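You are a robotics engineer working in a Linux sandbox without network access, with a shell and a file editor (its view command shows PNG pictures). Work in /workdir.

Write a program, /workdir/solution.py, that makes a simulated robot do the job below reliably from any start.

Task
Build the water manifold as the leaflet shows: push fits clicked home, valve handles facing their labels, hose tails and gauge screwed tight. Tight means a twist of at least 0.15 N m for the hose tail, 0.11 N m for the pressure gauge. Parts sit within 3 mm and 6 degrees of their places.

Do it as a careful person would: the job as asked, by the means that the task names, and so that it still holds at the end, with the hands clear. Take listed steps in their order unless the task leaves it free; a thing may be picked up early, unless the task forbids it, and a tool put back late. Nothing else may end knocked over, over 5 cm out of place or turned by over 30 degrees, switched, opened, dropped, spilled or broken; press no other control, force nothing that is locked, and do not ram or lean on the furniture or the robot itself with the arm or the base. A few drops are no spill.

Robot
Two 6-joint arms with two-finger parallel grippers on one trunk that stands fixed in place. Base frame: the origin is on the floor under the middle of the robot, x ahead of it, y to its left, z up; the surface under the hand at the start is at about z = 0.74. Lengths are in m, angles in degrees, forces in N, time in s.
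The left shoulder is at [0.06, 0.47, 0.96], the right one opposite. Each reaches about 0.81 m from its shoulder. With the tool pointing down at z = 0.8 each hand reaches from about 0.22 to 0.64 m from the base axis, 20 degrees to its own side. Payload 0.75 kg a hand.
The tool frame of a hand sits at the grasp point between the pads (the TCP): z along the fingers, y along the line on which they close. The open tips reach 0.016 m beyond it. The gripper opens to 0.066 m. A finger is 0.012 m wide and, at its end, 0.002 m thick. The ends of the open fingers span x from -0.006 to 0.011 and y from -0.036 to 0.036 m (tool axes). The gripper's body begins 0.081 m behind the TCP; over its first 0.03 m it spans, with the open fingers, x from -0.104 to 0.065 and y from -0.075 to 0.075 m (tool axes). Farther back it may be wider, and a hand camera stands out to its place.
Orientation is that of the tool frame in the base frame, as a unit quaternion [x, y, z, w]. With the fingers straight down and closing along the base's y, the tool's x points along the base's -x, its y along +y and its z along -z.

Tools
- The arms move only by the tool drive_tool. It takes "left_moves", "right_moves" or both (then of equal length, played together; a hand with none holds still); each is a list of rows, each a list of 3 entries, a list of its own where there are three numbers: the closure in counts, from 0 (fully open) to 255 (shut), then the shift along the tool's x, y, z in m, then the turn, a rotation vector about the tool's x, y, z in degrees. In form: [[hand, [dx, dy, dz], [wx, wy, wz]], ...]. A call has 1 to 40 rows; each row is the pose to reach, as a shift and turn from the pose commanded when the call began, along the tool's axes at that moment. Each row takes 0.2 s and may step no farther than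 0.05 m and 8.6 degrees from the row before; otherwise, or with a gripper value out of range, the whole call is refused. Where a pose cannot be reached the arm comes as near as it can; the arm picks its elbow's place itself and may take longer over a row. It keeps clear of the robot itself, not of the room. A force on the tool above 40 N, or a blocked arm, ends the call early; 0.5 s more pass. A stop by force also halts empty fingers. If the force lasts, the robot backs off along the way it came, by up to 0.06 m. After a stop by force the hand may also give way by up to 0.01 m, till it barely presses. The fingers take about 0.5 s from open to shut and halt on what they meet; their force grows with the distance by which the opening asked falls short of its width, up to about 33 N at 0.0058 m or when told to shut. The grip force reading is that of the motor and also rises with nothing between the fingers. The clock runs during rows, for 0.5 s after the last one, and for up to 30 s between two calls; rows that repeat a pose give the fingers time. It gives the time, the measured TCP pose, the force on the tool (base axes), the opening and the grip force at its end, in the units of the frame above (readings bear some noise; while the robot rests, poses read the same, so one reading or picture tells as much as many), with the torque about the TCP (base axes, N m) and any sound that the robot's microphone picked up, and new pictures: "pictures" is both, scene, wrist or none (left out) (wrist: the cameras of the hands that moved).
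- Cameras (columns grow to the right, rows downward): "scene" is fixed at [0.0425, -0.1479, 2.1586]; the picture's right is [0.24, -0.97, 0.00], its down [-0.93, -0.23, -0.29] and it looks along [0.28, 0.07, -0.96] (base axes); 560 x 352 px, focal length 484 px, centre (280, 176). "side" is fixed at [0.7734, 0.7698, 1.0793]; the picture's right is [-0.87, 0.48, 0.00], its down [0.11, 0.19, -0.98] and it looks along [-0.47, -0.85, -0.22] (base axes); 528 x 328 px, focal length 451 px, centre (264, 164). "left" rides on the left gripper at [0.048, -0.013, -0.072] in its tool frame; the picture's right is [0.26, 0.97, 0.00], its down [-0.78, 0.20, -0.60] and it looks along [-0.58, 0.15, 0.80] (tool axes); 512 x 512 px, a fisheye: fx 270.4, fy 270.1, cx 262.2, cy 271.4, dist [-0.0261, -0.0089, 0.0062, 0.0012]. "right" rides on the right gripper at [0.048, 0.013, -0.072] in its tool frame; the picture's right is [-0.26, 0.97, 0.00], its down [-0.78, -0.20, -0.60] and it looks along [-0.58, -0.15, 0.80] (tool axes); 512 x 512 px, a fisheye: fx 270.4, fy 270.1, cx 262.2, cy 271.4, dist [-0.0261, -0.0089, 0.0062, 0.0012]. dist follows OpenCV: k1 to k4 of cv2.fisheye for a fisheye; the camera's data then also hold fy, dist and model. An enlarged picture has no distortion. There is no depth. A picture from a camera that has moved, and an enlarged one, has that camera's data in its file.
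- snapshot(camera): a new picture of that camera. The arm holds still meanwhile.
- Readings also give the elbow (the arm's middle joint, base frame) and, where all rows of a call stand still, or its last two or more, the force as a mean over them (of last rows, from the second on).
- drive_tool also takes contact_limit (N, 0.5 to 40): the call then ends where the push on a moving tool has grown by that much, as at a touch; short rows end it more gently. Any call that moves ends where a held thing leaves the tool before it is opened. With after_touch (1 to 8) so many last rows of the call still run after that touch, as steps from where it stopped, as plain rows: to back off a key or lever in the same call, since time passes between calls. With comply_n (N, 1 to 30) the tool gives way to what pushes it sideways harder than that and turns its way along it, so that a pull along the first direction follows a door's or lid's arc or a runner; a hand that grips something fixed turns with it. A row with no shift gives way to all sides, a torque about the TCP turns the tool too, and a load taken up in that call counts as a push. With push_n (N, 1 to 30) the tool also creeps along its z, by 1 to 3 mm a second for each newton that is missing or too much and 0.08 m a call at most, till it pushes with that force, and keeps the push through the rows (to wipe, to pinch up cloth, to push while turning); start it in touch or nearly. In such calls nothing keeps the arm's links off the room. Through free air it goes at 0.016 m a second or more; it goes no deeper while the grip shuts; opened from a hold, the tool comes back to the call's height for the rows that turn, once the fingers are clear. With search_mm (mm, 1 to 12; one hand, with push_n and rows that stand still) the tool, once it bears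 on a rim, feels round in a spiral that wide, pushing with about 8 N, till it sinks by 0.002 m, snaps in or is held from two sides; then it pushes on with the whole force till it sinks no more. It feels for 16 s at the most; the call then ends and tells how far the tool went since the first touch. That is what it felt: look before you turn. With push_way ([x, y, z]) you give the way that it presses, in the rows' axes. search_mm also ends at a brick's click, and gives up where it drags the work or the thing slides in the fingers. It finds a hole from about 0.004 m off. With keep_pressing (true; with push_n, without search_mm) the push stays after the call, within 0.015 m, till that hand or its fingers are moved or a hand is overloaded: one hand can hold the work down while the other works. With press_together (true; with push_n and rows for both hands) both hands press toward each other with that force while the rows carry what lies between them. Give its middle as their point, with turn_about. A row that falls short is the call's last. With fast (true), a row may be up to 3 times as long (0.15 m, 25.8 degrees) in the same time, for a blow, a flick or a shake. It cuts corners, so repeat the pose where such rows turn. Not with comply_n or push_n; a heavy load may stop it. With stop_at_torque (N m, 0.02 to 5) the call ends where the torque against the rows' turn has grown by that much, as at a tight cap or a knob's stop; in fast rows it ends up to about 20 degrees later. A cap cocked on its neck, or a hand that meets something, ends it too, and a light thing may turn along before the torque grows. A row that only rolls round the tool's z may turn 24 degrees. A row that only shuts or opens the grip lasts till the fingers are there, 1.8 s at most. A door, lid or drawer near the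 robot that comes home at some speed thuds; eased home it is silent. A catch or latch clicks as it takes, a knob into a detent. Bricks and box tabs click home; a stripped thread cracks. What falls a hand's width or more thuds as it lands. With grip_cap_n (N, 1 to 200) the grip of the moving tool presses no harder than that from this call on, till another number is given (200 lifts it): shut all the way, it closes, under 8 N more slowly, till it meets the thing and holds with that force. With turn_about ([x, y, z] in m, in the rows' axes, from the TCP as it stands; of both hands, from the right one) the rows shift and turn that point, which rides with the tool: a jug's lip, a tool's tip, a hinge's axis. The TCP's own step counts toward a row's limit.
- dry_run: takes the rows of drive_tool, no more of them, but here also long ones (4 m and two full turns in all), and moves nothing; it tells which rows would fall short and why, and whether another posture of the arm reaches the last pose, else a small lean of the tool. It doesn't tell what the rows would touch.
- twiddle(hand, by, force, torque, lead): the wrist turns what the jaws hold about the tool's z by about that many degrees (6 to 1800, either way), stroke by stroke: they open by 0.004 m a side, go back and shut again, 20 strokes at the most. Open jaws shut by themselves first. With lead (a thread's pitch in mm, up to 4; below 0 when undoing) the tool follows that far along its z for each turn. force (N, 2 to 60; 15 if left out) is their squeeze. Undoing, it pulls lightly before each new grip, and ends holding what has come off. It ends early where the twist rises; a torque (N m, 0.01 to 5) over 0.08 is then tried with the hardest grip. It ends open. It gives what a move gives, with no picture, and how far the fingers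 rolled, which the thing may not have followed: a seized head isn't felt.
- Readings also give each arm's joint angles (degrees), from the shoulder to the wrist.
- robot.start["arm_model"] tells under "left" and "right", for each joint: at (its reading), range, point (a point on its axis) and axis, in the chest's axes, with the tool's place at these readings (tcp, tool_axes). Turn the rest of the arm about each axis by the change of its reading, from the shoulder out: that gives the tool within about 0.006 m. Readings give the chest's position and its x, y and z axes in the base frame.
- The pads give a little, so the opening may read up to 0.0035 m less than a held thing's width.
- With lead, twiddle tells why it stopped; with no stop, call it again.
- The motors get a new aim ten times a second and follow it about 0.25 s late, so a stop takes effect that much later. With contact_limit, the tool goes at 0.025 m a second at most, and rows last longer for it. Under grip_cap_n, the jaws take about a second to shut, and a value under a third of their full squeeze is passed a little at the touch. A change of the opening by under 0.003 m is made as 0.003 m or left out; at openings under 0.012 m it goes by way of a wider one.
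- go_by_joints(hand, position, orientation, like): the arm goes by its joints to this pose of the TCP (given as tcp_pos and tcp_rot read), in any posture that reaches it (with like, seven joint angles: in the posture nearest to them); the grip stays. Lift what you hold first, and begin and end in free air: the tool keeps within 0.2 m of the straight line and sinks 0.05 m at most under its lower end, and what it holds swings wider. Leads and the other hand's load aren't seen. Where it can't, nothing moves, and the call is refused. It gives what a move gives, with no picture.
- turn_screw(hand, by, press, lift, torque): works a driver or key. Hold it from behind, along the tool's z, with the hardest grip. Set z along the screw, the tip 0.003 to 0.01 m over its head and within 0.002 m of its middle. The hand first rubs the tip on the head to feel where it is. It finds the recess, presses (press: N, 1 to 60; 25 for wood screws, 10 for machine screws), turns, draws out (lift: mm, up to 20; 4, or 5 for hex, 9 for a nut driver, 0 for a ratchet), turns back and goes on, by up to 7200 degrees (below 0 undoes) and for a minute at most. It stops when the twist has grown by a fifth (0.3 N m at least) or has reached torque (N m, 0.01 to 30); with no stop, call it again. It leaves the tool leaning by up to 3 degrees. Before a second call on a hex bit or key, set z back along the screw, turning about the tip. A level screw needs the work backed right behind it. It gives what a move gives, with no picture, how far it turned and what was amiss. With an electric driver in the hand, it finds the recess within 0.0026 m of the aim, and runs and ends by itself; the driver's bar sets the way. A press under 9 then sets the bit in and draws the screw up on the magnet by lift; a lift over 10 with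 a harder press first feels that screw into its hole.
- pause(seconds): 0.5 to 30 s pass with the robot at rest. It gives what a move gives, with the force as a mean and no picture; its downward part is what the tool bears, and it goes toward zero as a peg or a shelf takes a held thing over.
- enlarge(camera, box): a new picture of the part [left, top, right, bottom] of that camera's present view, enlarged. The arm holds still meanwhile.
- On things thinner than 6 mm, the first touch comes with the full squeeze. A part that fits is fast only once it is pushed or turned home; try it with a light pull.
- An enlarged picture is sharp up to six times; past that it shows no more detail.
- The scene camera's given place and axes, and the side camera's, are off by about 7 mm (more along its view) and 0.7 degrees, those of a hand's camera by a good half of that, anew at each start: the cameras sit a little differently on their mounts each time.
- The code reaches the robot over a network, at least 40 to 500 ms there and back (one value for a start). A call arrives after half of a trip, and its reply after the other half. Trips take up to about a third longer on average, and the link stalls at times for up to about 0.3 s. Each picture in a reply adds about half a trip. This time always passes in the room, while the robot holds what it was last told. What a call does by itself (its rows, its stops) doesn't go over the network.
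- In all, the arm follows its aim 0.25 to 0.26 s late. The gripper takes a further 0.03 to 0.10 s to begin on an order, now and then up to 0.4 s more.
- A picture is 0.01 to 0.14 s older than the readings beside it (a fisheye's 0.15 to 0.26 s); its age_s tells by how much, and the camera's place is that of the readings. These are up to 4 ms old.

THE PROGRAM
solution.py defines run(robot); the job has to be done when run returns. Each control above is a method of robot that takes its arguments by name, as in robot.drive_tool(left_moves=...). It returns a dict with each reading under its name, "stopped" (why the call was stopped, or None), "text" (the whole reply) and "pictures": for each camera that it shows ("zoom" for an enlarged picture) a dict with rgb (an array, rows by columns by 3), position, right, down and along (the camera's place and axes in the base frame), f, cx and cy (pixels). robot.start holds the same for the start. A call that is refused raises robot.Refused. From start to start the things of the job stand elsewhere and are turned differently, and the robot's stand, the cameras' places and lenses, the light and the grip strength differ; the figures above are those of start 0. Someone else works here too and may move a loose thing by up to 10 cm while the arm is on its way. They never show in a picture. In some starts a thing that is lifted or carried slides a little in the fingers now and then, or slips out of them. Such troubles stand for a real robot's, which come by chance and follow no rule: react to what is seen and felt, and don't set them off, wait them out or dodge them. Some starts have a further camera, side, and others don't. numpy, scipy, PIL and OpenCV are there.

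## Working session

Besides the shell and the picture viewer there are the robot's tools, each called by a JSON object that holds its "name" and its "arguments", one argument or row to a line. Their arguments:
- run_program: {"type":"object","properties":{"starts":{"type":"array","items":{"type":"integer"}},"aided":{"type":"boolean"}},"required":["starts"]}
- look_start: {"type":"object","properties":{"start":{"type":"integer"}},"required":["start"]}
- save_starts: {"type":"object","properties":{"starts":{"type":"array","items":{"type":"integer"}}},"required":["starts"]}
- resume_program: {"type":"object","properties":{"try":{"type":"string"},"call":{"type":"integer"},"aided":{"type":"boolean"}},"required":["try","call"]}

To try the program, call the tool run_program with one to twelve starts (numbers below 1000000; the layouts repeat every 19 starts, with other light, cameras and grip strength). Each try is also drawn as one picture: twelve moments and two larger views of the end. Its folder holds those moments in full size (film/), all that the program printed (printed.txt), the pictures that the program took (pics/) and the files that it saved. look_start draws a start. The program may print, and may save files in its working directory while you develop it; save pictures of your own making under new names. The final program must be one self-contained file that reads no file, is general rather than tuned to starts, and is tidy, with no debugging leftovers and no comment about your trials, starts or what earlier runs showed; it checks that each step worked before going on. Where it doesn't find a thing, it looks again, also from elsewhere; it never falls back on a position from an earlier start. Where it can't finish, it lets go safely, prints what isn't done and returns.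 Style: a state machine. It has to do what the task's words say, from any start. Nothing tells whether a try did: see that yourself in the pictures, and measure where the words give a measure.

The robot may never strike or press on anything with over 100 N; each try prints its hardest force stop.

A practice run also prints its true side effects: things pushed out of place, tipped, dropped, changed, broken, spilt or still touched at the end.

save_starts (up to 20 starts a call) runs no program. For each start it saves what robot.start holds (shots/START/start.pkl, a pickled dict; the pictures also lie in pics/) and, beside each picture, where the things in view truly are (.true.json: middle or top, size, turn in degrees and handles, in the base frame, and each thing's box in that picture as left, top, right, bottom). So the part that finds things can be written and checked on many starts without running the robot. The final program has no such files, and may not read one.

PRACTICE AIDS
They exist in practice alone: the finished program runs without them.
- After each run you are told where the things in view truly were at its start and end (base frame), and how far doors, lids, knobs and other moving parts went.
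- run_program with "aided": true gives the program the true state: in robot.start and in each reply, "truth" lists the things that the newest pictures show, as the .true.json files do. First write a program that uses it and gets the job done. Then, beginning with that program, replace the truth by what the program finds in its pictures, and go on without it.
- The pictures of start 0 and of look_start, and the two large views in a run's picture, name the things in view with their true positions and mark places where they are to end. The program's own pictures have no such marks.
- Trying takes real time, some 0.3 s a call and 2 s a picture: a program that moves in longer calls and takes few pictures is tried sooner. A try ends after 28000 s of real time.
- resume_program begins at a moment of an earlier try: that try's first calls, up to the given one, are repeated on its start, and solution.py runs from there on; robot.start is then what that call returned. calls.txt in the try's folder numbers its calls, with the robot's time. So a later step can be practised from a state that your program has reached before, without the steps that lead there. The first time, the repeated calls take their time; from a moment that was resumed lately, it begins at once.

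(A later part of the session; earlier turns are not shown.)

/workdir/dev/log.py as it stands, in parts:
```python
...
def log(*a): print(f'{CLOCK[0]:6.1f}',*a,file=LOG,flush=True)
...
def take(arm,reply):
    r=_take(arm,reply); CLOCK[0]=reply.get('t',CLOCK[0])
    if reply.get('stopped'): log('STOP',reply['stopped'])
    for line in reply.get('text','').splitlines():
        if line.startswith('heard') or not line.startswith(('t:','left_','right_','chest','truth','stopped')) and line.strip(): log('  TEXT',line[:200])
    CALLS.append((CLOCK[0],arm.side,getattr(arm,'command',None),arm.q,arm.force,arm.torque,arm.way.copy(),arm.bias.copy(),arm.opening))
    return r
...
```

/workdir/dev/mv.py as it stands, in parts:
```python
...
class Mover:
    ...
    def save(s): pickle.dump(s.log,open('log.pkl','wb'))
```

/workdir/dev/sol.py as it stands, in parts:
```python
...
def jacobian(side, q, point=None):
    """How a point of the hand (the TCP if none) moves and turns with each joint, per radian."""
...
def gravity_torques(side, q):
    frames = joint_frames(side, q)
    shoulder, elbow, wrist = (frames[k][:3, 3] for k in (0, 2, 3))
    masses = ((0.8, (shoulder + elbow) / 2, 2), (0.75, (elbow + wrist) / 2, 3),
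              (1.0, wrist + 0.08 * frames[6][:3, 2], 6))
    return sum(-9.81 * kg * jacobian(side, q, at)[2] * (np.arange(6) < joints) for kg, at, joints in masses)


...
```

{"name": "run_program", "arguments": {
  "starts": [2,3,5,6,9],
  "aided": true
}}

```text
start 2: the program ran to its end; ended at 776 s after 508 calls; force stops 0; side effects: none; picture: runs/019_start2/film.png
truly, at the start (base frame, m): strainer washer middle [0.593, -0.269, 0.761], turned 94.0 degrees; strainer washer middle [0.418, -0.4, 0.761], turned 114.0 degrees; strainer washer middle [0.354, -0.437, 0.761], turned 116.0 degrees; short riser pipe middle [0.564, 0.342, 0.764], turned 43.0 degrees; red valve middle [0.48, 0.325, 0.768], turned 5.0 degrees; hose tail middle [0.291, -0.122, 0.767], turned 136.0 degrees; medium riser pipe middle [0.477, 0.177, 0.788], turned 72.0 degrees; blue valve middle [0.357, 0.311, 0.768], turned 154.0 degrees; hose tail middle [0.383, -0.172, 0.767], turned -39.0 degrees; long riser pipe middle [0.361, -0.038, 0.765], turned 177.0 degrees; yellow valve middle [0.315, 0.223, 0.768], turned 5.0 degrees; hose tail middle [0.357, -0.223, 0.767], turned 119.0 degrees; gauge adaptor middle [0.392, -0.326, 0.774], turned -15.0 degrees; pressure gauge middle [0.649, -0.301, 0.758], turned -126.0 degrees; manifold pipe middle [0.465, -0.04, 0.786], turned -90.0 degrees; manifold work board middle [0.445, -0.04, 0.752], turned -90.0 degrees
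truly, at the end (base frame, m): strainer washer middle [0.336, -0.031, 0.761], turned 142.0 degrees; strainer washer middle [0.418, -0.399, 0.761], turned 113.0 degrees; strainer washer middle [0.354, -0.437, 0.761], turned 116.0 degrees; short riser pipe middle [0.477, 0.087, 0.829], turned 164.0 degrees; red valve middle [0.638, 0.157, 0.77], turned 170.0 degrees; hose tail middle [0.635, 0.208, 0.757], turned 20.0 degrees; medium riser pipe middle [0.477, 0.002, 0.838], turned 138.0 degrees; blue valve middle [0.553, -0.062, 0.768], turned 81.0 degrees; hose tail middle [0.6, -0.062, 0.772], turned -99.0 degrees; long riser pipe middle [0.477, -0.083, 0.847], turned 151.0 degrees; yellow valve middle [0.315, 0.222, 0.768], turned 5.0 degrees; hose tail middle [0.357, -0.223, 0.767], turned 120.0 degrees; gauge adaptor middle [0.478, -0.168, 0.824], turned -15.0 degrees; pressure gauge middle [0.649, -0.301, 0.758], turned -126.0 degrees

start 3: the program ran to its end; ended at 262 s after 178 calls; force stops 1, the hardest at 42 N; side effects: none; picture: runs/019_start3/film.png
truly, at the start (base frame, m): strainer washer middle [0.423, -0.005, 0.761], turned 86.0 degrees; strainer washer middle [0.38, -0.211, 0.761], turned 147.0 degrees; strainer washer middle [0.381, -0.265, 0.761], turned 145.0 degrees; short riser pipe middle [0.552, 0.406, 0.765], turned -85.0 degrees; red valve middle [0.346, 0.393, 0.768], turned 85.0 degrees; hose tail middle [0.327, 0.295, 0.759], turned -100.0 degrees; medium riser pipe middle [0.504, 0.414, 0.788], turned 40.0 degrees; blue valve middle [0.391, 0.504, 0.768], turned -25.0 degrees; hose tail middle [0.323, -0.048, 0.762], turned 167.0 degrees; long riser pipe middle [0.529, 0.484, 0.764], turned -26.0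 degrees; yellow valve middle [0.425, 0.4, 0.771], turned -107.0 degrees; hose tail middle [0.351, 0.057, 0.767], turned -133.0 degrees; gauge adaptor middle [0.37, -0.147, 0.769], turned 22.0 degrees; pressure gauge middle [0.524, -0.264, 0.77], turned -89.0 degrees; manifold pipe middle [0.515, 0.11, 0.786], turned -90.0 degrees; manifold work board middle [0.495, 0.11, 0.752], turned -90.0 degrees
truly, at the end (base frame, m): strainer washer middle [0.423, -0.005, 0.761], turned 86.0 degrees; strainer washer middle [0.38, -0.211, 0.761], turned 147.0 degrees; strainer washer middle [0.381, -0.265, 0.761], turned 145.0 degrees; short riser pipe middle [0.526, 0.238, 0.829], turned -168.0 degrees; red valve middle [0.421, 0.187, 0.768], turned 73.0 degrees; hose tail middle [0.327, 0.295, 0.759], turned -100.0 degrees; medium riser pipe middle [0.527, 0.153, 0.838], turned 138.0 degrees; blue valve middle [0.405, 0.522, 0.765], turned 41.0 degrees; hose tail middle [0.322, -0.049, 0.762], turned 172.0 degrees; long riser pipe middle [0.527, 0.068, 0.847], turned 175.0 degrees; yellow valve middle [0.433, 0.402, 0.771], turned -108.0 degrees; hose tail middle [0.351, 0.057, 0.767], turned -133.0 degrees; gauge adaptor middle [0.527, -0.017, 0.824], turned -160.0 degrees; pressure gauge middle [0.524, -0.264, 0.77], turned -89.0 degrees

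start 5: the program ran to its end; ended at 490 s after 319 calls; force stops 0; side effects: none; picture: runs/019_start5/film.png
truly, at the start (base frame, m): strainer washer middle [0.36, -0.023, 0.761], turned -58.0 degrees; strainer washer middle [0.335, -0.075, 0.761], turned -127.0 degrees; strainer washer middle [0.335, -0.261, 0.761], turned 11.0 degrees; short riser pipe middle [0.293, 0.152, 0.764], turned 22.0 degrees; red valve middle [0.324, 0.372, 0.768], turned 31.0 degrees; hose tail middle [0.322, -0.177, 0.767], turned 17.0 degrees; medium riser pipe middle [0.371, 0.068, 0.764], turned -108.0 degrees; blue valve middle [0.345, 0.276, 0.768], turned -180.0 degrees; hose tail middle [0.289, -0.033, 0.767], turned -42.0 degrees; long riser pipe middle [0.556, 0.441, 0.764], turned -4.0 degrees; yellow valve middle [0.586, 0.19, 0.768], turned -100.0 degrees; hose tail middle [0.295, 0.025, 0.767], turned -92.0 degrees; gauge adaptor middle [0.386, -0.305, 0.769], turned -87.0 degrees; pressure gauge middle [0.478, -0.228, 0.771], turned 80.0 degrees; manifold pipe middle [0.465, 0.06, 0.786], turned -90.0 degrees; manifold work board middle [0.445, 0.06, 0.752], turned -90.0 degrees
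truly, at the end (base frame, m): strainer washer middle [0.476, 0.102, 0.922], turned -48.0 degrees; strainer washer middle [0.337, -0.077, 0.761], turned -130.0 degrees; strainer washer middle [0.335, -0.261, 0.761], turned 11.0 degrees; short riser pipe middle [0.376, 0.177, 0.765], turned 69.0 degrees; red valve middle [0.324, 0.372, 0.768], turned 31.0 degrees; hose tail middle [0.321, -0.174, 0.767], turned 47.0 degrees; medium riser pipe middle [0.476, 0.103, 0.838], turned -164.0 degrees; blue valve middle [0.468, 0.103, 0.892], turned -92.0 degrees; hose tail middle [0.272, -0.062, 0.759], turned -94.0 degrees; long riser pipe middle [0.476, 0.018, 0.847], turned -165.0 degrees; yellow valve middle [0.468, 0.018, 0.905], turned -91.0 degrees; hose tail middle [0.299, 0.025, 0.767], turned -61.0 degrees; gauge adaptor middle [0.476, -0.067, 0.824], turned -100.0 degrees; pressure gauge middle [0.479, -0.228, 0.771], turned 80.0 degrees

start 6: the program ran to its end; ended at 1064 s after 629 calls; force stops 0; side effects: none; picture: runs/019_start6/film.png
truly, at the start (base frame, m): strainer washer middle [0.446, -0.309, 0.749], turned -172.0 degrees; strainer washer middle [0.42, -0.007, 0.761], turned 112.0 degrees; strainer washer middle [0.403, -0.052, 0.761], turned -9.0 degrees; short riser pipe middle [0.45, 0.492, 0.764], turned 27.0 degrees; red valve middle [0.546, 0.508, 0.768], turned 16.0 degrees; hose tail middle [0.412, 0.313, 0.767], turned -101.0 degrees; medium riser pipe middle [0.57, 0.424, 0.765], turned -98.0 degrees; blue valve middle [0.367, 0.261, 0.768], turned 117.0 degrees; hose tail middle [0.352, 0.347, 0.767], turned -130.0 degrees; long riser pipe middle [0.634, 0.492, 0.764], turned -176.0 degrees; yellow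 valve middle [0.623, 0.296, 0.768], turned 48.0 degrees; hose tail middle [0.357, 0.021, 0.767], turned 121.0 degrees; gauge adaptor middle [0.607, -0.063, 0.769], turned 138.0 degrees; pressure gauge middle [0.589, -0.198, 0.77], turned 37.0 degrees; manifold pipe middle [0.515, 0.11, 0.786], turned -90.0 degrees; manifold work board middle [0.495, 0.11, 0.752], turned -90.0 degrees
truly, at the end (base frame, m): strainer washer middle [0.378, 0.132, 0.761], turned -47.0 degrees; strainer washer middle [0.528, 0.236, 0.901], turned 92.0 degrees; strainer washer middle [0.483, 0.127, 0.774], turned 26.0 degrees; short riser pipe middle [0.526, 0.238, 0.829], turned 89.0 degrees; red valve middle [0.519, 0.24, 0.871], turned -112.0 degrees; hose tail middle [0.412, 0.313, 0.767], turned -101.0 degrees; medium riser pipe middle [0.526, 0.153, 0.838], turned -180.0 degrees; blue valve middle [0.531, 0.163, 0.9], turned -85.0 degrees; hose tail middle [0.528, 0.236, 0.917], turned 44.0 degrees; long riser pipe middle [0.526, 0.068, 0.847], turned 164.0 degrees; yellow valve middle [0.52, 0.061, 0.907], turned -43.0 degrees; hose tail middle [0.525, 0.066, 0.954], turned -130.0 degrees; gauge adaptor middle [0.526, -0.017, 0.824], turned -152.0 degrees; pressure gauge middle [0.589, -0.198, 0.77], turned 37.0 degrees

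start 9: the program ran to its end; ended at 366 s after 305 calls; force stops 0; side effects: none; picture: runs/019_start9/film.png
truly, at the start (base frame, m): strainer washer middle [0.317, -0.213, 0.761], turned 164.0 degrees; strainer washer middle [0.285, -0.122, 0.761], turned 131.0 degrees; strainer washer middle [0.338, -0.258, 0.761], turned -104.0 degrees; short riser pipe middle [0.606, 0.141, 0.764], turned 34.0 degrees; red valve middle [0.457, 0.401, 0.768], turned -149.0 degrees; hose tail middle [0.611, 0.263, 0.761], turned 5.0 degrees; medium riser pipe middle [0.638, 0.533, 0.753], turned -119.0 degrees; blue valve middle [0.308, 0.229, 0.768], turned 3.0 degrees; hose tail middle [0.352, -0.127, 0.767], turned -100.0 degrees; long riser pipe middle [0.35, 0.313, 0.765], turned 158.0 degrees; yellow valve middle [0.311, 0.157, 0.768], turned 108.0 degrees; hose tail middle [0.314, -0.025, 0.767], turned 2.0 degrees; gauge adaptor middle [0.374, -0.368, 0.757], turned -90.0 degrees; pressure gauge middle [0.471, -0.416, 0.758], turned -146.0 degrees; manifold pipe middle [0.465, 0.06, 0.786], turned -90.0 degrees; manifold work board middle [0.445, 0.06, 0.752], turned -90.0 degrees
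truly, at the end (base frame, m): strainer washer middle [0.317, -0.213, 0.761], turned 164.0 degrees; strainer washer middle [0.285, -0.122, 0.761], turned 131.0 degrees; strainer washer middle [0.338, -0.258, 0.761], turned -104.0 degrees; short riser pipe middle [0.477, 0.187, 0.829], turned 174.0 degrees; red valve middle [0.469, 0.187, 0.87], turned -89.0 degrees; hose tail middle [0.611, 0.263, 0.761], turned 5.0 degrees; medium riser pipe middle [0.478, 0.102, 0.838], turned -112.0 degrees; blue valve middle [0.47, 0.102, 0.895], turned -89.0 degrees; hose tail middle [0.352, -0.127, 0.767], turned -100.0 degrees; long riser pipe middle [0.478, 0.017, 0.847], turned -151.0 degrees; yellow valve middle [0.481, 0.025, 0.905], turned 155.0 degrees; hose tail middle [0.314, -0.025, 0.767], turned 2.0 degrees; gauge adaptor middle [0.478, -0.068, 0.824], turned -33.0 degrees; pressure gauge middle [0.471, -0.416, 0.758], turned -146.0 degrees; manifold pipe middle [0.466, 0.06, 0.786], turned -90.0 degrees; manifold work board middle [0.445, 0.06, 0.752], turned -90.0 degrees
```

```bash
cd /workdir; cat > dev/lg.sh <<'EOF'
#!/bin/bash
# lg.sh run from to [pattern]: a run's log between two times
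awk -v a=$2 -v b=$3 '$1>=a && $1<=b' /workdir/runs/$1/log.txt | grep -E "${4:-.}" | sed -E 's/\| pipe \[[^]]*46.\] y-90.0 t0//; s/ +/ /g; s/\[ /[/g; s/\. / /g; s/\.\]/]/g' | cut -c1-${5:-170}
EOF
chmod +x dev/lg.sh; dev/lg.sh 019_start6 170 1100 | grep -vE "reach miss|REFUSED|locate|pick |offered|lowered|push (6|12|18) |eased|gripped" | head -150
```

```text
 170.9 TEXT right joints allow a turn about the tool's z of: [20.0, -330.0]
 170.9 held gauge adaptor 0.88 259 [-0.7 -0.2 0.4] [0.1 0.6 0 ]
 180.0 TEXT right joints allow a turn about the tool's z of: [70.0, -270.0]
 180.0 held gauge adaptor 0.67 221 [0.3 0.1 -0.2] [0 -0.6 -0.2]
 180.0 shift 0.71 1546 [-0 0 0.1]
 182.7 TEXT right joints allow a turn about the tool's z of: [70.0, -270.0]
 183.7 TEXT right joints allow a turn about the tool's z of: [70.0, -270.0]
 184.7 TEXT right joints allow a turn about the tool's z of: [70.0, -270.0]
 186.3 TEXT right joints allow a turn about the tool's z of: [70.0, -270.0]
 187.5 TEXT right joints allow a turn about the tool's z of: [70.0, -270.0]
 188.7 TEXT right joints allow a turn about the tool's z of: [70.0, -270.0]
 189.9 TEXT right joints allow a turn about the tool's z of: [70.0, -270.0]
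 191.2 TEXT right joints allow a turn about the tool's z of: [70.0, -270.0]
 191.2 TEXT heard: snap
 191.2 push 24 [1 -0.7 -0.5] [0.4 0.3 -0.2] F [2.1 1.4 15.6] T [-0.01 -0.15 -0.19]
 192.2 TEXT right joints allow a turn about the tool's z of: [70.0, -270.0]
 193.6 TEXT right joints allow a turn about the tool's z of: [70.0, -270.0]
 195.6 TEXT right joints allow a turn about the tool's z of: [70.0, -270.0]
 195.6 truth | adaptor [13 -128 84] y-152.0 t0 
 195.6 shift 0.76 1625 [-0.3 0.3 -0 ]
 195.6 standing 0.76 [0.8 -0.25 -0.48] 4.5
 195.6 == red valve 6.2 left True
 205.0 TEXT left joints allow a turn about the tool's z of: [110.0, -230.0]
 207.2 TEXT left joints allow a turn about the tool's z of: [120.0, -230.0]
 208.7 TEXT left joints allow a turn about the tool's z of: [120.0, -230.0]
 209.7 TEXT left joints allow a turn about the tool's z of: [120.0, -230.0]
 211.1 TEXT left joints allow a turn about the tool's z of: [120.0, -230.0]
 212.9 TEXT left joints allow a turn about the tool's z of: [110.0, -230.0]
 212.9 held red valve 0.87 454 [-0.9 0.3 -0.6] [-0.4 0 -0.1]
 220.5 TEXT left joints allow a turn about the tool's z of: [310.0, -30.0]
 220.5 held red valve 0.9 285 [0 -0.1 0.1] [-0.2 0 -0 ]
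 220.5 shift 0.89 912 [-0.4 0.1 0.5]
 223.1 TEXT left joints allow a turn about the tool's z of: [310.0, -30.0]
 224.1 TEXT left joints allow a turn about the tool's z of: [310.0, -30.0]
 225.7 TEXT left joints allow a turn about the tool's z of: [310.0, -30.0]
 226.9 TEXT left joints allow a turn about the tool's z of: [310.0, -30.0]
 228.2 TEXT left joints allow a turn about the tool's z of: [310.0, -30.0]
 229.3 TEXT left joints allow a turn about the tool's z of: [310.0, -30.0]
 230.6 TEXT left joints allow a turn about the tool's z of: [310.0, -30.0]
 230.6 push 24 [0.3 0.1 3.9] [-0.2 0 -0.1] F [-0.9 2.2 17.3] T [0.04 -0.11 -0.01]
 231.8 TEXT left joints allow a turn about the tool's z of: [310.0, -30.0]
 231.8 TEXT heard: snap
 231.8 push 30 [0.4 0.4 -0.4] [-0.5 0.1 -0.1] F [0.6 1.6 20.5] T [0.09 -0.19 0 ]
 232.8 TEXT left joints allow a turn about the tool's z of: [310.0, -30.0]
 234.2 TEXT left joints allow a turn about the tool's z of: [310.0, -30.0]
 236.2 TEXT left joints allow a turn about the tool's z of: [310.0, -30.0]
 236.2 truth | pipe [12 127 89] y89.0 t0 | valve [15 135 130] y160.0 t1 
 236.2 shift 0.79 708 [-0.7 -0.3 0.7]
 236.2 standing 0.91 [0.53 -0.03 -0.2 ] -110.8
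 245.2 TEXT left joints allow a turn about the tool's z of: [60.0, -280.0]
 245.2 shift 0.81 1552 [0.2 1.2 -0 ]
 247.3 TEXT left joints allow a turn about the tool's z of: [60.0, -280.0]
 248.8 TEXT left joints allow a turn about the tool's z of: [60.0, -280.0]
 249.9 TEXT left joints allow a turn about the tool's z of: [60.0, -280.0]
 250.9 TEXT left joints allow a turn about the tool's z of: [60.0, -280.0]
 250.9 stroke left lean 30.0 w 0.039 a 110.82736261845092 [16 40 71 30 73 -109]
 252.2 TEXT left joints allow a turn about the tool's z of: [60.0, -280.0]
 256.7 TEXT left joints allow a turn about the tool's z of: [220.0, -120.0]
 256.7 turned 111 110 [-0.6 -0.4 1.9] [0.3 -0.5 -1 ] F [-1.7 1.9 1 ] T [-0.17 -0.07 -0.2 ]
 257.7 TEXT left joints allow a turn about the tool's z of: [220.0, -120.0]
 259.9 TEXT left joints allow a turn about the tool's z of: [160.0, -180.0]
 259.9 LIMIT 0.15 False -28 -0.09 0.11
 261.7 TEXT left joints allow a turn about the tool's z of: [220.0, -120.0]
 262.8 TEXT left joints allow a turn about the tool's z of: [220.0, -120.0]
 264.9 TEXT left joints allow a turn about the tool's z of: [160.0, -180.0]
 264.9 LIMIT 0.2 False -28 0.07 0.14
 266.8 TEXT left joints allow a turn about the tool's z of: [220.0, -120.0]
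 267.8 TEXT left joints allow a turn about the tool's z of: [220.0, -130.0]
 270.4 TEXT left joints allow a turn about the tool's z of: [160.0, -180.0]
 270.4 LIMIT 0.25 False -29 -0.04 0.12
 272.2 TEXT left joints allow a turn about the tool's z of: [220.0, -120.0]
 273.2 TEXT left joints allow a turn about the tool's z of: [220.0, -120.0]
 275.9 TEXT left joints allow a turn about the tool's z of: [160.0, -180.0]
 275.9 LIMIT 0.3 False -29 -0.07 0.09
 277.7 TEXT left joints allow a turn about the tool's z of: [220.0, -120.0]
 278.7 TEXT left joints allow a turn about the tool's z of: [220.0, -120.0]
 280.9 TEXT left joints allow a turn about the tool's z of: [160.0, -180.0]
 280.9 LIMIT 0.4 False -29 -0.08 0.13
 282.8 TEXT left joints allow a turn about the tool's z of: [220.0, -120.0]
 283.9 TEXT left joints allow a turn about the tool's z of: [220.0, -120.0]
 285.5 TEXT left joints allow a turn about the tool's z of: [220.0, -120.0]
 287.5 TEXT left joints allow a turn about the tool's z of: [220.0, -130.0]
 287.5 truth | pipe [12 128 89] y89.0 t0 | valve [3 128 130] y-90.0 t0 
 287.5 shift 0.83 2011 [-0.7 0.9 0.4]
 287.5 standing 0.7 [0.18 0.02 0.16] 1.7
 287.5 == blue valve 7.1 left True
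 294.0 TEXT left joints allow a turn about the tool's z of: [260.0, -90.0]
 296.2 TEXT left joints allow a turn about the tool's z of: [250.0, -90.0]
 297.6 TEXT left joints allow a turn about the tool's z of: [260.0, -90.0]
 299.5 TEXT left joints allow a turn about the tool's z of: [260.0, -90.0]
 301.3 TEXT left joints allow a turn about the tool's z of: [250.0, -90.0]
 301.3 held blue valve 0.8 459 [0.1 0.2 -0.2] [-0.3 0.3 -0.1]
 310.6 TEXT left joints allow a turn about the tool's z of: [310.0, -30.0]
 310.6 held blue valve 0.84 258 [-0 0.4 -0.1] [2.3 0 -0.9]
 310.6 shift 0.94 302 [0.2 0.3 -0.2]
 313.1 TEXT left joints allow a turn about the tool's z of: [310.0, -30.0]
 314.1 TEXT left joints allow a turn about the tool's z of: [310.0, -30.0]
 315.5 TEXT left joints allow a turn about the tool's z of: [310.0, -30.0]
 316.7 TEXT left joints allow a turn about the tool's z of: [310.0, -30.0]
 317.9 TEXT left joints allow a turn about the tool's z of: [310.0, -30.0]
 319.1 TEXT left joints allow a turn about the tool's z of: [310.0, -30.0]
 320.4 TEXT left joints allow a turn about the tool's z of: [310.0, -30.0]
 320.4 push 24 [0.1 -0 3.5] [0.2 0 0.5] F [-3.7 4.6 18.7] T [0.17 0.02 -0 ]
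 321.6 TEXT left joints allow a turn about the tool's z of: [310.0, -30.0]
 321.6 TEXT heard: snap
 321.6 push 30 [0.2 0.2 -0.7] [0.2 0.3 0.3] F [-1.7 0.9 22.8] T [0.15 -0.27 0.08]
 322.6 TEXT left joints allow a turn about the tool's z of: [310.0, -30.0]
 324.0 TEXT left joints allow a turn about the tool's z of: [310.0, -30.0]
 326.0 TEXT left joints allow a turn about the tool's z of: [310.0, -30.0]
 326.0 truth | pipe [12 43 98] y-179.0 t0 | valve [15 50 147] y155.0 t0 
 326.0 shift 0.87 479 [0 -0.1 0.2]
 326.0 standing 0.87 [0.14 -0.15 -0.18] -114.0
 335.9 TEXT left joints allow a turn about the tool's z of: [70.0, -270.0]
 335.9 shift 0.79 1462 [0.8 1.5 -0 ]
 338.1 TEXT left joints allow a turn about the tool's z of: [70.0, -270.0]
 339.5 TEXT left joints allow a turn about the tool's z of: [70.0, -270.0]
 340.5 TEXT left joints allow a turn about the tool's z of: [70.0, -270.0]
 340.5 stroke left lean 30.0 w 0.039 a 113.98579494877367 [25 47 55 29 79 -99]
 342.4 TEXT left joints allow a turn about the tool's z of: [70.0, -270.0]
 346.9 TEXT left joints allow a turn about the tool's z of: [220.0, -120.0]
 346.9 turned 114 113 [-0.8 -0.3 -0.7] [0.5 -0.2 -0.8] F [-2.8 2.3 0.5] T [-0.13 -0.12 -0.23]
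 347.9 TEXT left joints allow a turn about the tool's z of: [220.0, -120.0]
 349.1 STOP stopped in row 3 (left hand): the torque grew by the amount asked; the commanded pose is now the measured one
 349.1 TEXT left joints allow a turn about the tool's z of: [220.0, -120.0]
 349.1 LIMIT 0.15 True -4 -0.04 -0.16
 350.1 TEXT left joints allow a turn about the tool's z of: [220.0, -120.0]
 351.1 TEXT left joints allow a turn about the tool's z of: [220.0, -120.0]
 353.7 TEXT left joints allow a turn about the tool's z of: [180.0, -170.0]
 353.7 LIMIT 0.2 False -29 -0.15 0.13
 355.5 TEXT left joints allow a turn about the tool's z of: [220.0, -120.0]
 356.5 TEXT left joints allow a turn about the tool's z of: [220.0, -120.0]
 359.1 TEXT left joints allow a turn about the tool's z of: [180.0, -170.0]
 359.1 LIMIT 0.25 False -29 -0.12 0.13
 361.1 TEXT left joints allow a turn about the tool's z of: [220.0, -120.0]
 362.1 TEXT left joints allow a turn about the tool's z of: [220.0, -120.0]
 363.9 TEXT left joints allow a turn about the tool's z of: [180.0, -170.0]
 363.9 LIMIT 0.3 False -30 -0.05 0.04
 365.8 TEXT left joints allow a turn about the tool's z of: [220.0, -120.0]
 366.8 TEXT left joints allow a turn about the tool's z of: [220.0, -120.0]
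 368.6 TEXT left joints allow a turn about the tool's z of: [180.0, -170.0]
 368.6 TEXT heard: pop
 368.6 LIMIT 0.4 False -30 -0.06 0.01
 370.5 TEXT left joints allow a turn about the tool's z of: [220.0, -120.0]
 371.6 TEXT left joints allow a turn about the tool's z of: [220.0, -120.0]
 373.0 TEXT left joints allow a turn about the tool's z of: [220.0, -120.0]
 375.0 TEXT left joints allow a turn about the tool's z of: [220.0, -120.0]
 375.0 truth | pipe [13 42 98] y-180.0 t0 | valve [19 43 161] y-89.0 t26 
 375.0 shift 0.68 1924 [0.4 -0.1 -0.2]
 375.0 standing 0.25 [-0.7 0.28 6.08] 6.2
 381.2 TEXT left joints allow a turn about the tool's z of: [280.0, -60.0]
```

```bash
cd /workdir && sed -i 's/| grep -E "${4:-.}"/| grep -v "joints allow" | grep -E "${4:-.}"/' dev/lg.sh && sed -i "s/and line.strip(): log('  TEXT'/and line.strip() and 'joints allow' not in line: log('  TEXT'/" dev/log.py; dev/lg.sh 019_start6 440 1100 | grep -vE "reach miss|REFUSED|locate|pick |eased|gripped|shift" | cut -c1-210 | awk 'NR>12' | head -120
```

```text
 482.1 stroke left lean 40.0 w 0.039 a 110.42196025368861 [30 45 57 38 64 -82]
 487.7 turned 110 110 [0.4 0.6 0 ] [0.3 -0 -0.7] F [-2.5 5.2 0.6] T [-0.12 -0.05 -0.2 ]
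 491.4 LIMIT 0.15 False -29 0.09 0.22
 496.8 LIMIT 0.2 False -28 0.06 0.21
 502.2 LIMIT 0.25 False -29 0.01 0.26
 507.6 LIMIT 0.3 False -29 0.04 0.2
 512.7 LIMIT 0.4 False -29 -0.01 0.24
 519.1 truth | pipe [12 -42 107] y164.0 t0 | valve [3 -42 166] y-91.0 t0 
 519.1 standing 0.76 [0.02 0.01 -0.01] -1.0
 519.1 == strainer washer 4.3 left True
 533.5 held strainer washer 0.49 359 [1.7 0.1 -0.2] [-0.2 -1.1 0.3]
 539.1 held strainer washer 0.63 357 [0 -0 0.1] [-0.1 -0.2 0.3]
 543.8 offered [-0.6 -0.3 8.3] [0.1 0.4 -0.1] F [-4.4 2.6 -0.5] T [0 0.04 -0.04]
 545.3 lowered [0.9 -0.4 2.1] [0.1 0.3 0 ] F [2 -0.6 1.9] T [0.02 0.1 -0.01]
 549.7 truth | washer [12 128 161] y108.0 t0 | valve [3 128 130] y-90.0 t0 
 549.7 standing 0.71 [-0.26 0.78 -3.98] -0.2
 558.3 push 3 [1.9 -0 1.4] [0.1 -0.3 -0 ] F [5.6 -1.9 4 ] T [0.04 0.18 -0.04]
 559.5 push 8 [1.8 -0.3 1.3] [-0.2 -0.7 -0.1] F [1.8 0.1 5.7] T [0.01 -0.03 0.02]
 560.7 push 14 [1.3 0 1 ] [-0.2 -0.5 0.1] F [5 -1.5 12.8] T [0.05 0.15 -0.01]
 561.9 push 20 [1.2 0.1 0.9] [-0.2 -0.4 0.2] F [0.8 1 16.4] T [0 0.09 -0.01]
 564.9 truth | washer [10 128 161] y111.0 t1 | valve [3 128 130] y-90.0 t1 
 564.9 standing 0.85 [-2.16 0.83 -4.42] -5.2
 564.9 == strainer washer 4.3 left True
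 581.2 held strainer washer 0.56 349 [0.3 0.2 1.4] [-0.1 -0.3 0.2]
 586.7 held strainer washer 0.61 382 [-1.2 0.3 -0.2] [1.8 6.3 0.5]
 591.5 offered [0.1 -0.9 9.2] [-0.3 -0.3 -0.1] F [0.3 -2.2 5.7] T [0.05 0.04 0.01]
 593.7 lowered [4.6 -0.6 7.1] [-0.7 -1 0.2] F [0.4 -0 11.3] T [0.21 0.04 0.02]
 596.2 TEXT heard: thud
 598.2 truth | valve [15 52 161] y-87.0 t26 
 598.2 standing 0.06 [-0.91 -0.27 3.05] -0.8
 606.8 push 3 [-1.4 1 -1.6] [0.2 0.2 -0.1] F [5.6 -3.8 0.4] T [0.1 0.04 -0.05]
 608.0 push 8 [-0.6 0.8 -5 ] [0 0.1 -0.1] F [-0.2 -0.9 4.9] T [0.1 0.06 0.02]
 609.2 push 14 [0.9 1.7 -6.2] [0.1 -0.3 0.1] F [4.1 -1.9 12.8] T [0.12 0.06 0.01]
 610.4 push 20 [1.2 2 -6.4] [0 -0.5 0.1] F [-2.1 1.3 15.1] T [0.07 -0.22 0.02]
 613.6 truth | valve [17 53 160] y-85.0 t29 
 613.6 standing 0.04 [-0.33 -0.02 1.24] -0.8
 613.6 == strainer washer 11.0 right False
 631.5 held strainer washer 0.56 306 [1.8 -0.3 -0.4] [-1 -1.4 0.9]
 637.8 held strainer washer 0.49 308 [1.6 0.3 -3.6] [-0.1 1.7 -0.1]
 642.3 set down [-1.2 -1.3 -0.7] [3.2 6.3 -4.4]
 645.7 == strainer washer 5.1 left True
 663.7 held strainer washer 0.47 369 [1 -0.1 -0.9] [-1 -0.8 0.2]
 663.7 TROUBLE the strainer washer cannot be held at its place
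 669.4 == hose tail 2.7 left True
 682.6 held hose tail 0.7 516 [0.2 0.3 -0.9] [-0.2 0.8 -0.2]
 691.0 held hose tail 0.6 324 [1.2 -0.3 -1.4] [0.1 0.8 -0.3]
 694.5 offered [0.6 0.1 17.1] [0.2 0 -0.3] F [3.2 -6 -3.5] T [0.03 0.11 -0.04]
 695.9 lowered [0.4 1.7 9.2] [-0.1 -0.1 0.2] F [-2.6 5.2 1.8] T [0.01 0.06 -0.1 ]
 697.1 push 2 [-0.6 -0.7 6 ] [0.2 0.1 0 ] F [-4.6 6.8 2.9] T [0.09 0.21 -0.08]
 698.3 push 4 [-0.4 -0.7 6 ] [0.2 -0.1 0 ] F [-1.3 2.2 5.3] T [0.07 0.1 -0.07]
 699.5 push 6 [-0.3 -0.7 6 ] [0.2 -0.3 0 ] F [-0 -0.9 6.7] T [0.11 0.08 0.04]
 704.0 truth | valve [4 -42 166] y-91.0 t0 | tail [12 -42 218] y-128.0 t0 
 704.0 standing 0.79 [-0.67 0.07 5.89] 4.8
 716.1 stroke left lean 40.0 w 0.036000000000000004 a -120.0 [53 48 44 -41 76 73]
 728.2 truth total 120 got -120 d[0.8 1.7 -1.3] tz 0.08 0.10 F [-6 4 -0] op 0.0348 | valve [3 -41 166] y-92.0 t1 | tail [11 -41 217] y112.0 t1 
 740.6 truth total 240 got -120 d[1.2 0.8 -0.4] tz -0.00 0.04 F [-6 3 0] op 0.0348 | valve [3 -41 166] y-92.0 t1 | tail [12 -41 217] y-8.0 t1 
 753.3 truth total 360 got -120 d[0.8 0.5 -0.2] tz 0.07 0.02 F [-5 3 0] op 0.0348 | valve [3 -42 165] y-92.0 t0 | tail [11 -42 216] y-128.0 t0 
 766.0 truth total 480 got -120 d[0.2 1.2 -0.4] tz 0.04 0.09 F [-6 3 0] op 0.0348 | valve [3 -41 165] y-93.0 t1 | tail [11 -42 216] y112.0 t1 
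 779.9 truth total 599 got -119 d[-0.3 0.4 1.1] tz -0.10 0.08 F [-6 4 2] op 0.0348 | valve [3 -41 165] y-93.0 t1 | tail [10 -41 215] y-7.0 t1 
 792.6 truth total 719 got -120 d[0.7 0.6 0.4] tz -0.10 0.07 F [-7 5 1] op 0.0347 | valve [3 -41 165] y-93.0 t1 | tail [11 -42 214] y-127.0 t1 
 806.1 truth total 839 got -120 d[1.2 1.2 -2.1] tz -0.02 0.02 F [-7 6 0] op 0.0347 | valve [3 -42 165] y-93.0 t1 | tail [11 -42 214] y114.0 t1 
 820.1 truth total 959 got -120 d[0.4 0.9 -1.7] tz -0.11 0.05 F [-6 3 -1] op 0.0347 | valve [3 -42 165] y-94.0 t1 | tail [11 -42 213] y-6.0 t1 
 833.9 truth total 1079 got -120 d[0.5 -0 -1.1] tz -0.07 0.05 F [-7 4 1] op 0.0347 | valve [3 -42 165] y-94.0 t0 | tail [11 -42 212] y-126.0 t0 
 839.7 STOP stopped in row 9 (left hand): the torque grew by the amount asked; the commanded pose is now the measured one
 849.4 truth total 1132 got -53 d[0.4 0.4 -0.3] tz -0.07 -0.15 F [-0 1 -2] op 0.0348 | valve [7 -48 166] y-50.0 t3 | tail [16 -44 213] y-134.0 t3 
 853.0 STOP stopped in row 5 (left hand): the torque grew by the amount asked; the commanded pose is now the measured one
 863.4 truth total 1149 got -17 d[-0.5 -1.8 14.3] tz -0.12 -0.21 F [-3 5 -1] op 0.0345 | valve [5 -49 166] y-43.0 t2 | tail [10 -45 214] y-130.0 t2 
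 865.6 standing 0.5 [-0.97 -1.04 0.98] 5.4
 865.6 == hose tail 3.4 left True
 873.4 TROUBLE the hose tail is not where it was seen
 879.4 == hose tail 3.4 left True
 892.2 held hose tail 0.7 510 [0.5 0.1 -1.6] [-0 1.1 -0.5]
 900.3 held hose tail 0.55 305 [1.7 -0.2 -1.4] [0.1 0 0.3]
 904.7 offered [-0.1 0.7 17.3] [0.1 0 0.1] F [1.8 -0.5 0.3] T [-0.01 0.14 -0.02]
 906.4 lowered [0.2 -0.5 14.9] [0 -0.9 -0.3] F [-3.1 2.9 5.6] T [-0.04 0.11 -0.01]
 907.6 push 2 [-0.4 -1.3 13.3] [0.5 -0.3 -0.3] F [-3.5 1.6 8 ] T [0.05 -0.03 0.03]
 908.8 push 4 [-0.4 -1.3 13.1] [0.1 -0.2 -0 ] F [-3.4 2 9.2] T [0.09 -0.05 0.01]
 910.0 push 6 [-1.7 -1.1 5.2] [-0.1 0.9 -0.2] F [0.6 -0.4 0.9] T [0.04 -0.11 0.02]
 914.5 truth | washer [11 127 161] y113.0 t0 | valve [3 127 130] y-90.0 t0 | tail [11 127 183] y121.0 t0 
 914.5 standing 0.68 [-1.08 -0.4 5.92] -3.4
 926.7 stroke left lean 0.0 w 0.036000000000000004 a -225.0 [27 36 64 -2 79 94]
 947.0 truth total 225 got -225 d[0.6 0.6 -1.7] tz 0.05 0.05 F [7 -2 -0] op 0.0342 | washer [11 127 161] y113.0 t1 | valve [3 127 131] y-90.0 t1 | tail [12 128 181] y-105
 967.8 truth total 450 got -225 d[2.5 1.6 -1.4] tz -0.02 0.01 F [7 -5 0] op 0.0347 | washer [11 126 161] y113.0 t1 | valve [3 127 130] y-90.0 t1 | tail [11 127 180] y30.0
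 989.0 truth total 674 got -225 d[1.9 0.6 -2.6] tz -0.02 0.06 F [8 -5 -0] op 0.0341 | washer [12 127 161] y113.0 t1 | valve [3 127 131] y-91.0 t1 | tail [12 127 179] y165
1010.6 truth total 899 got -225 d[1.1 1 -0.6] tz -0.02 0.07 F [8 -5 2] op 0.0347 | washer [12 127 161] y113.0 t0 | valve [3 127 130] y-91.0 t0 | tail [11 127 178] y-59.0 
1031.7 truth total 1124 got -225 d[1 1.3 -1.5] tz 0.03 0.04 F [7 -5 1] op 0.0341 | washer [12 127 161] y110.0 t0 | valve [3 128 130] y-94.0 t0 | tail [11 127 177] y75.0 t
1035.4 STOP stopped in row 4 (left hand): the torque grew by the amount asked; the commanded pose is now the measured one
1044.2 truth total 1138 got -14 d[-0.2 0.6 0.1] tz 0.01 -0.16 F [-0 0 2] op 0.0347 | washer [12 127 161] y106.0 t1 | valve [3 129 130] y-97.0 t1 | tail [11 128 177] y62.0
1048.2 STOP stopped in row 4 (left hand): the torque grew by the amount asked; the commanded pose is now the measured one
1056.8 truth total 1153 got -15 d[1.8 -1.3 11.3] tz 0.04 -0.13 F [0 1 2] op 0.0342 | washer [13 126 161] y92.0 t2 | valve [4 130 131] y-112.0 t2 | tail [13 126 177] y44.0
1059.0 standing 0.71 [1.5 -0.61 2.07] -4.7
1063.8 cpu 53.592578669
```

```bash
cd /workdir && cat > dev/t21.py <<'EOF'
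from truth import *
D=[]
for s in (2,3,5,6,9):
    C=pickle.load(open(f'/workdir/runs/019_start{s}/calls.pkl','rb'))
    last={}
    for t,side,cmd,q,F,T,way,bias,op in C:
        if side in last and cmd is not None: D.append((s,side,cmd)+last[side])
        last[side]=(t,q,F,T)
    
stops={s:[float(l.split()[0]) for l in open(f'/workdir/runs/019_start{s}/log.txt') if ' STOP ' in l] for s in (2,3,5,6,9)}
print(stops)
rows=[]
for s,side,cmd,t,q,F,T in D:
    tau=jacobian(side,q).T@np.r_[F,T]; g=gravity_torques(side,q)
    rows.append((s,t,side=='left',t<min(stops[s]+[1e9])-0.1 and t>3,*(cmd-q),*tau,*g,*q))
R=np.array(rows,float); np.save('/tmp/R.npy',R)
for j in range(6):
    out=[]
    for s in (2,5,6,9):
      for left in (1,0):
        m=(R[:,0]==s)&(R[:,3]>0)&(R[:,2]==left)&(np.abs(R[:,4:10]).max(1)<8)
        A=np.c_[R[m,10+j],R[m,16+j]*(j>0)+1e-9,np.ones(m.sum())]; y=R[m,4+j]
        c=np.linalg.lstsq(A,y,rcond=1e-6)[0]; r=y-A@c; k=np.abs(r)<2.5*r.std(); c=np.linalg.lstsq(A[k],y[k],rcond=1e-6)[0]
        out.append(f'{c[0]:.2f},{c[1]:.2f},{c[2]:.2f}({(y-A@c)[k].std():.2f})')
    print(j,' '.join(out), 'tau sd',R[:,10+j].std().round(2))
EOF
cd dev; python t21.py
```

```text
{2: [213.1, 615.4, 693.7], 3: [216.4, 234.2], 5: [237.6], 6: [349.1, 839.7, 853.0, 1035.4, 1048.2], 9: [301.5]}
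0 -0.01,-0.00,-0.01(0.11) -0.06,0.00,0.01(0.09) 0.00,-0.00,-0.03(0.16) -0.10,0.00,0.03(0.16) -0.05,0.00,0.06(0.16) 0.08,0.00,0.02(0.17) -0.03,0.00,0.02(0.14) -0.10,-0.00,-0.06(0.16) tau sd 0.59
1 -0.22,0.01,-1.04(0.60) -0.19,-0.00,-0.69(0.47) -0.22,0.01,-0.86(0.48) -0.22,-0.06,-0.37(0.52) -0.23,0.01,-0.93(0.49) -0.26,-0.03,-0.78(0.71) -0.23,-0.00,-0.77(0.46) -0.20,0.03,-0.92(0.43) tau sd 2.36
2 -0.26,-0.11,0.08(0.27) -0.22,-0.12,0.09(0.24) -0.23,-0.05,-0.16(0.25) -0.30,0.03,-0.47(0.22) -0.23,0.04,-0.50(0.30) -0.28,-0.55,1.90(0.27) -0.24,-0.12,0.06(0.28) -0.31,-0.03,-0.27(0.24) tau sd 1.47
3 -0.70,-0.48,-0.03(0.29) -0.75,-0.47,0.02(0.19) -0.73,-0.59,0.01(0.23) -1.00,-0.81,0.08(0.25) -0.72,-0.50,0.05(0.25) -0.69,-0.71,-0.08(0.22) -0.79,-0.52,0.01(0.23) -0.99,-0.54,0.06(0.20) tau sd 0.56
4 -0.10,-0.37,-0.08(0.27) -0.29,-0.75,-0.15(0.23) -0.16,-0.30,-0.07(0.24) -0.26,-0.25,-0.06(0.21) -0.14,-0.26,-0.06(0.30) -0.06,0.59,-0.25(0.25) -0.31,-0.47,-0.03(0.31) -0.22,-0.78,-0.17(0.25) tau sd 1.02
5 -2.39,0.00,0.09(0.30) -2.46,0.00,0.06(0.24) -3.72,0.00,0.02(0.27) -4.15,-0.00,-0.07(0.37) -5.60,0.00,0.01(0.29) -3.21,0.00,0.24(0.36) -4.25,0.00,0.09(0.28) -0.97,-0.00,-0.04(0.24) tau sd 0.05
```

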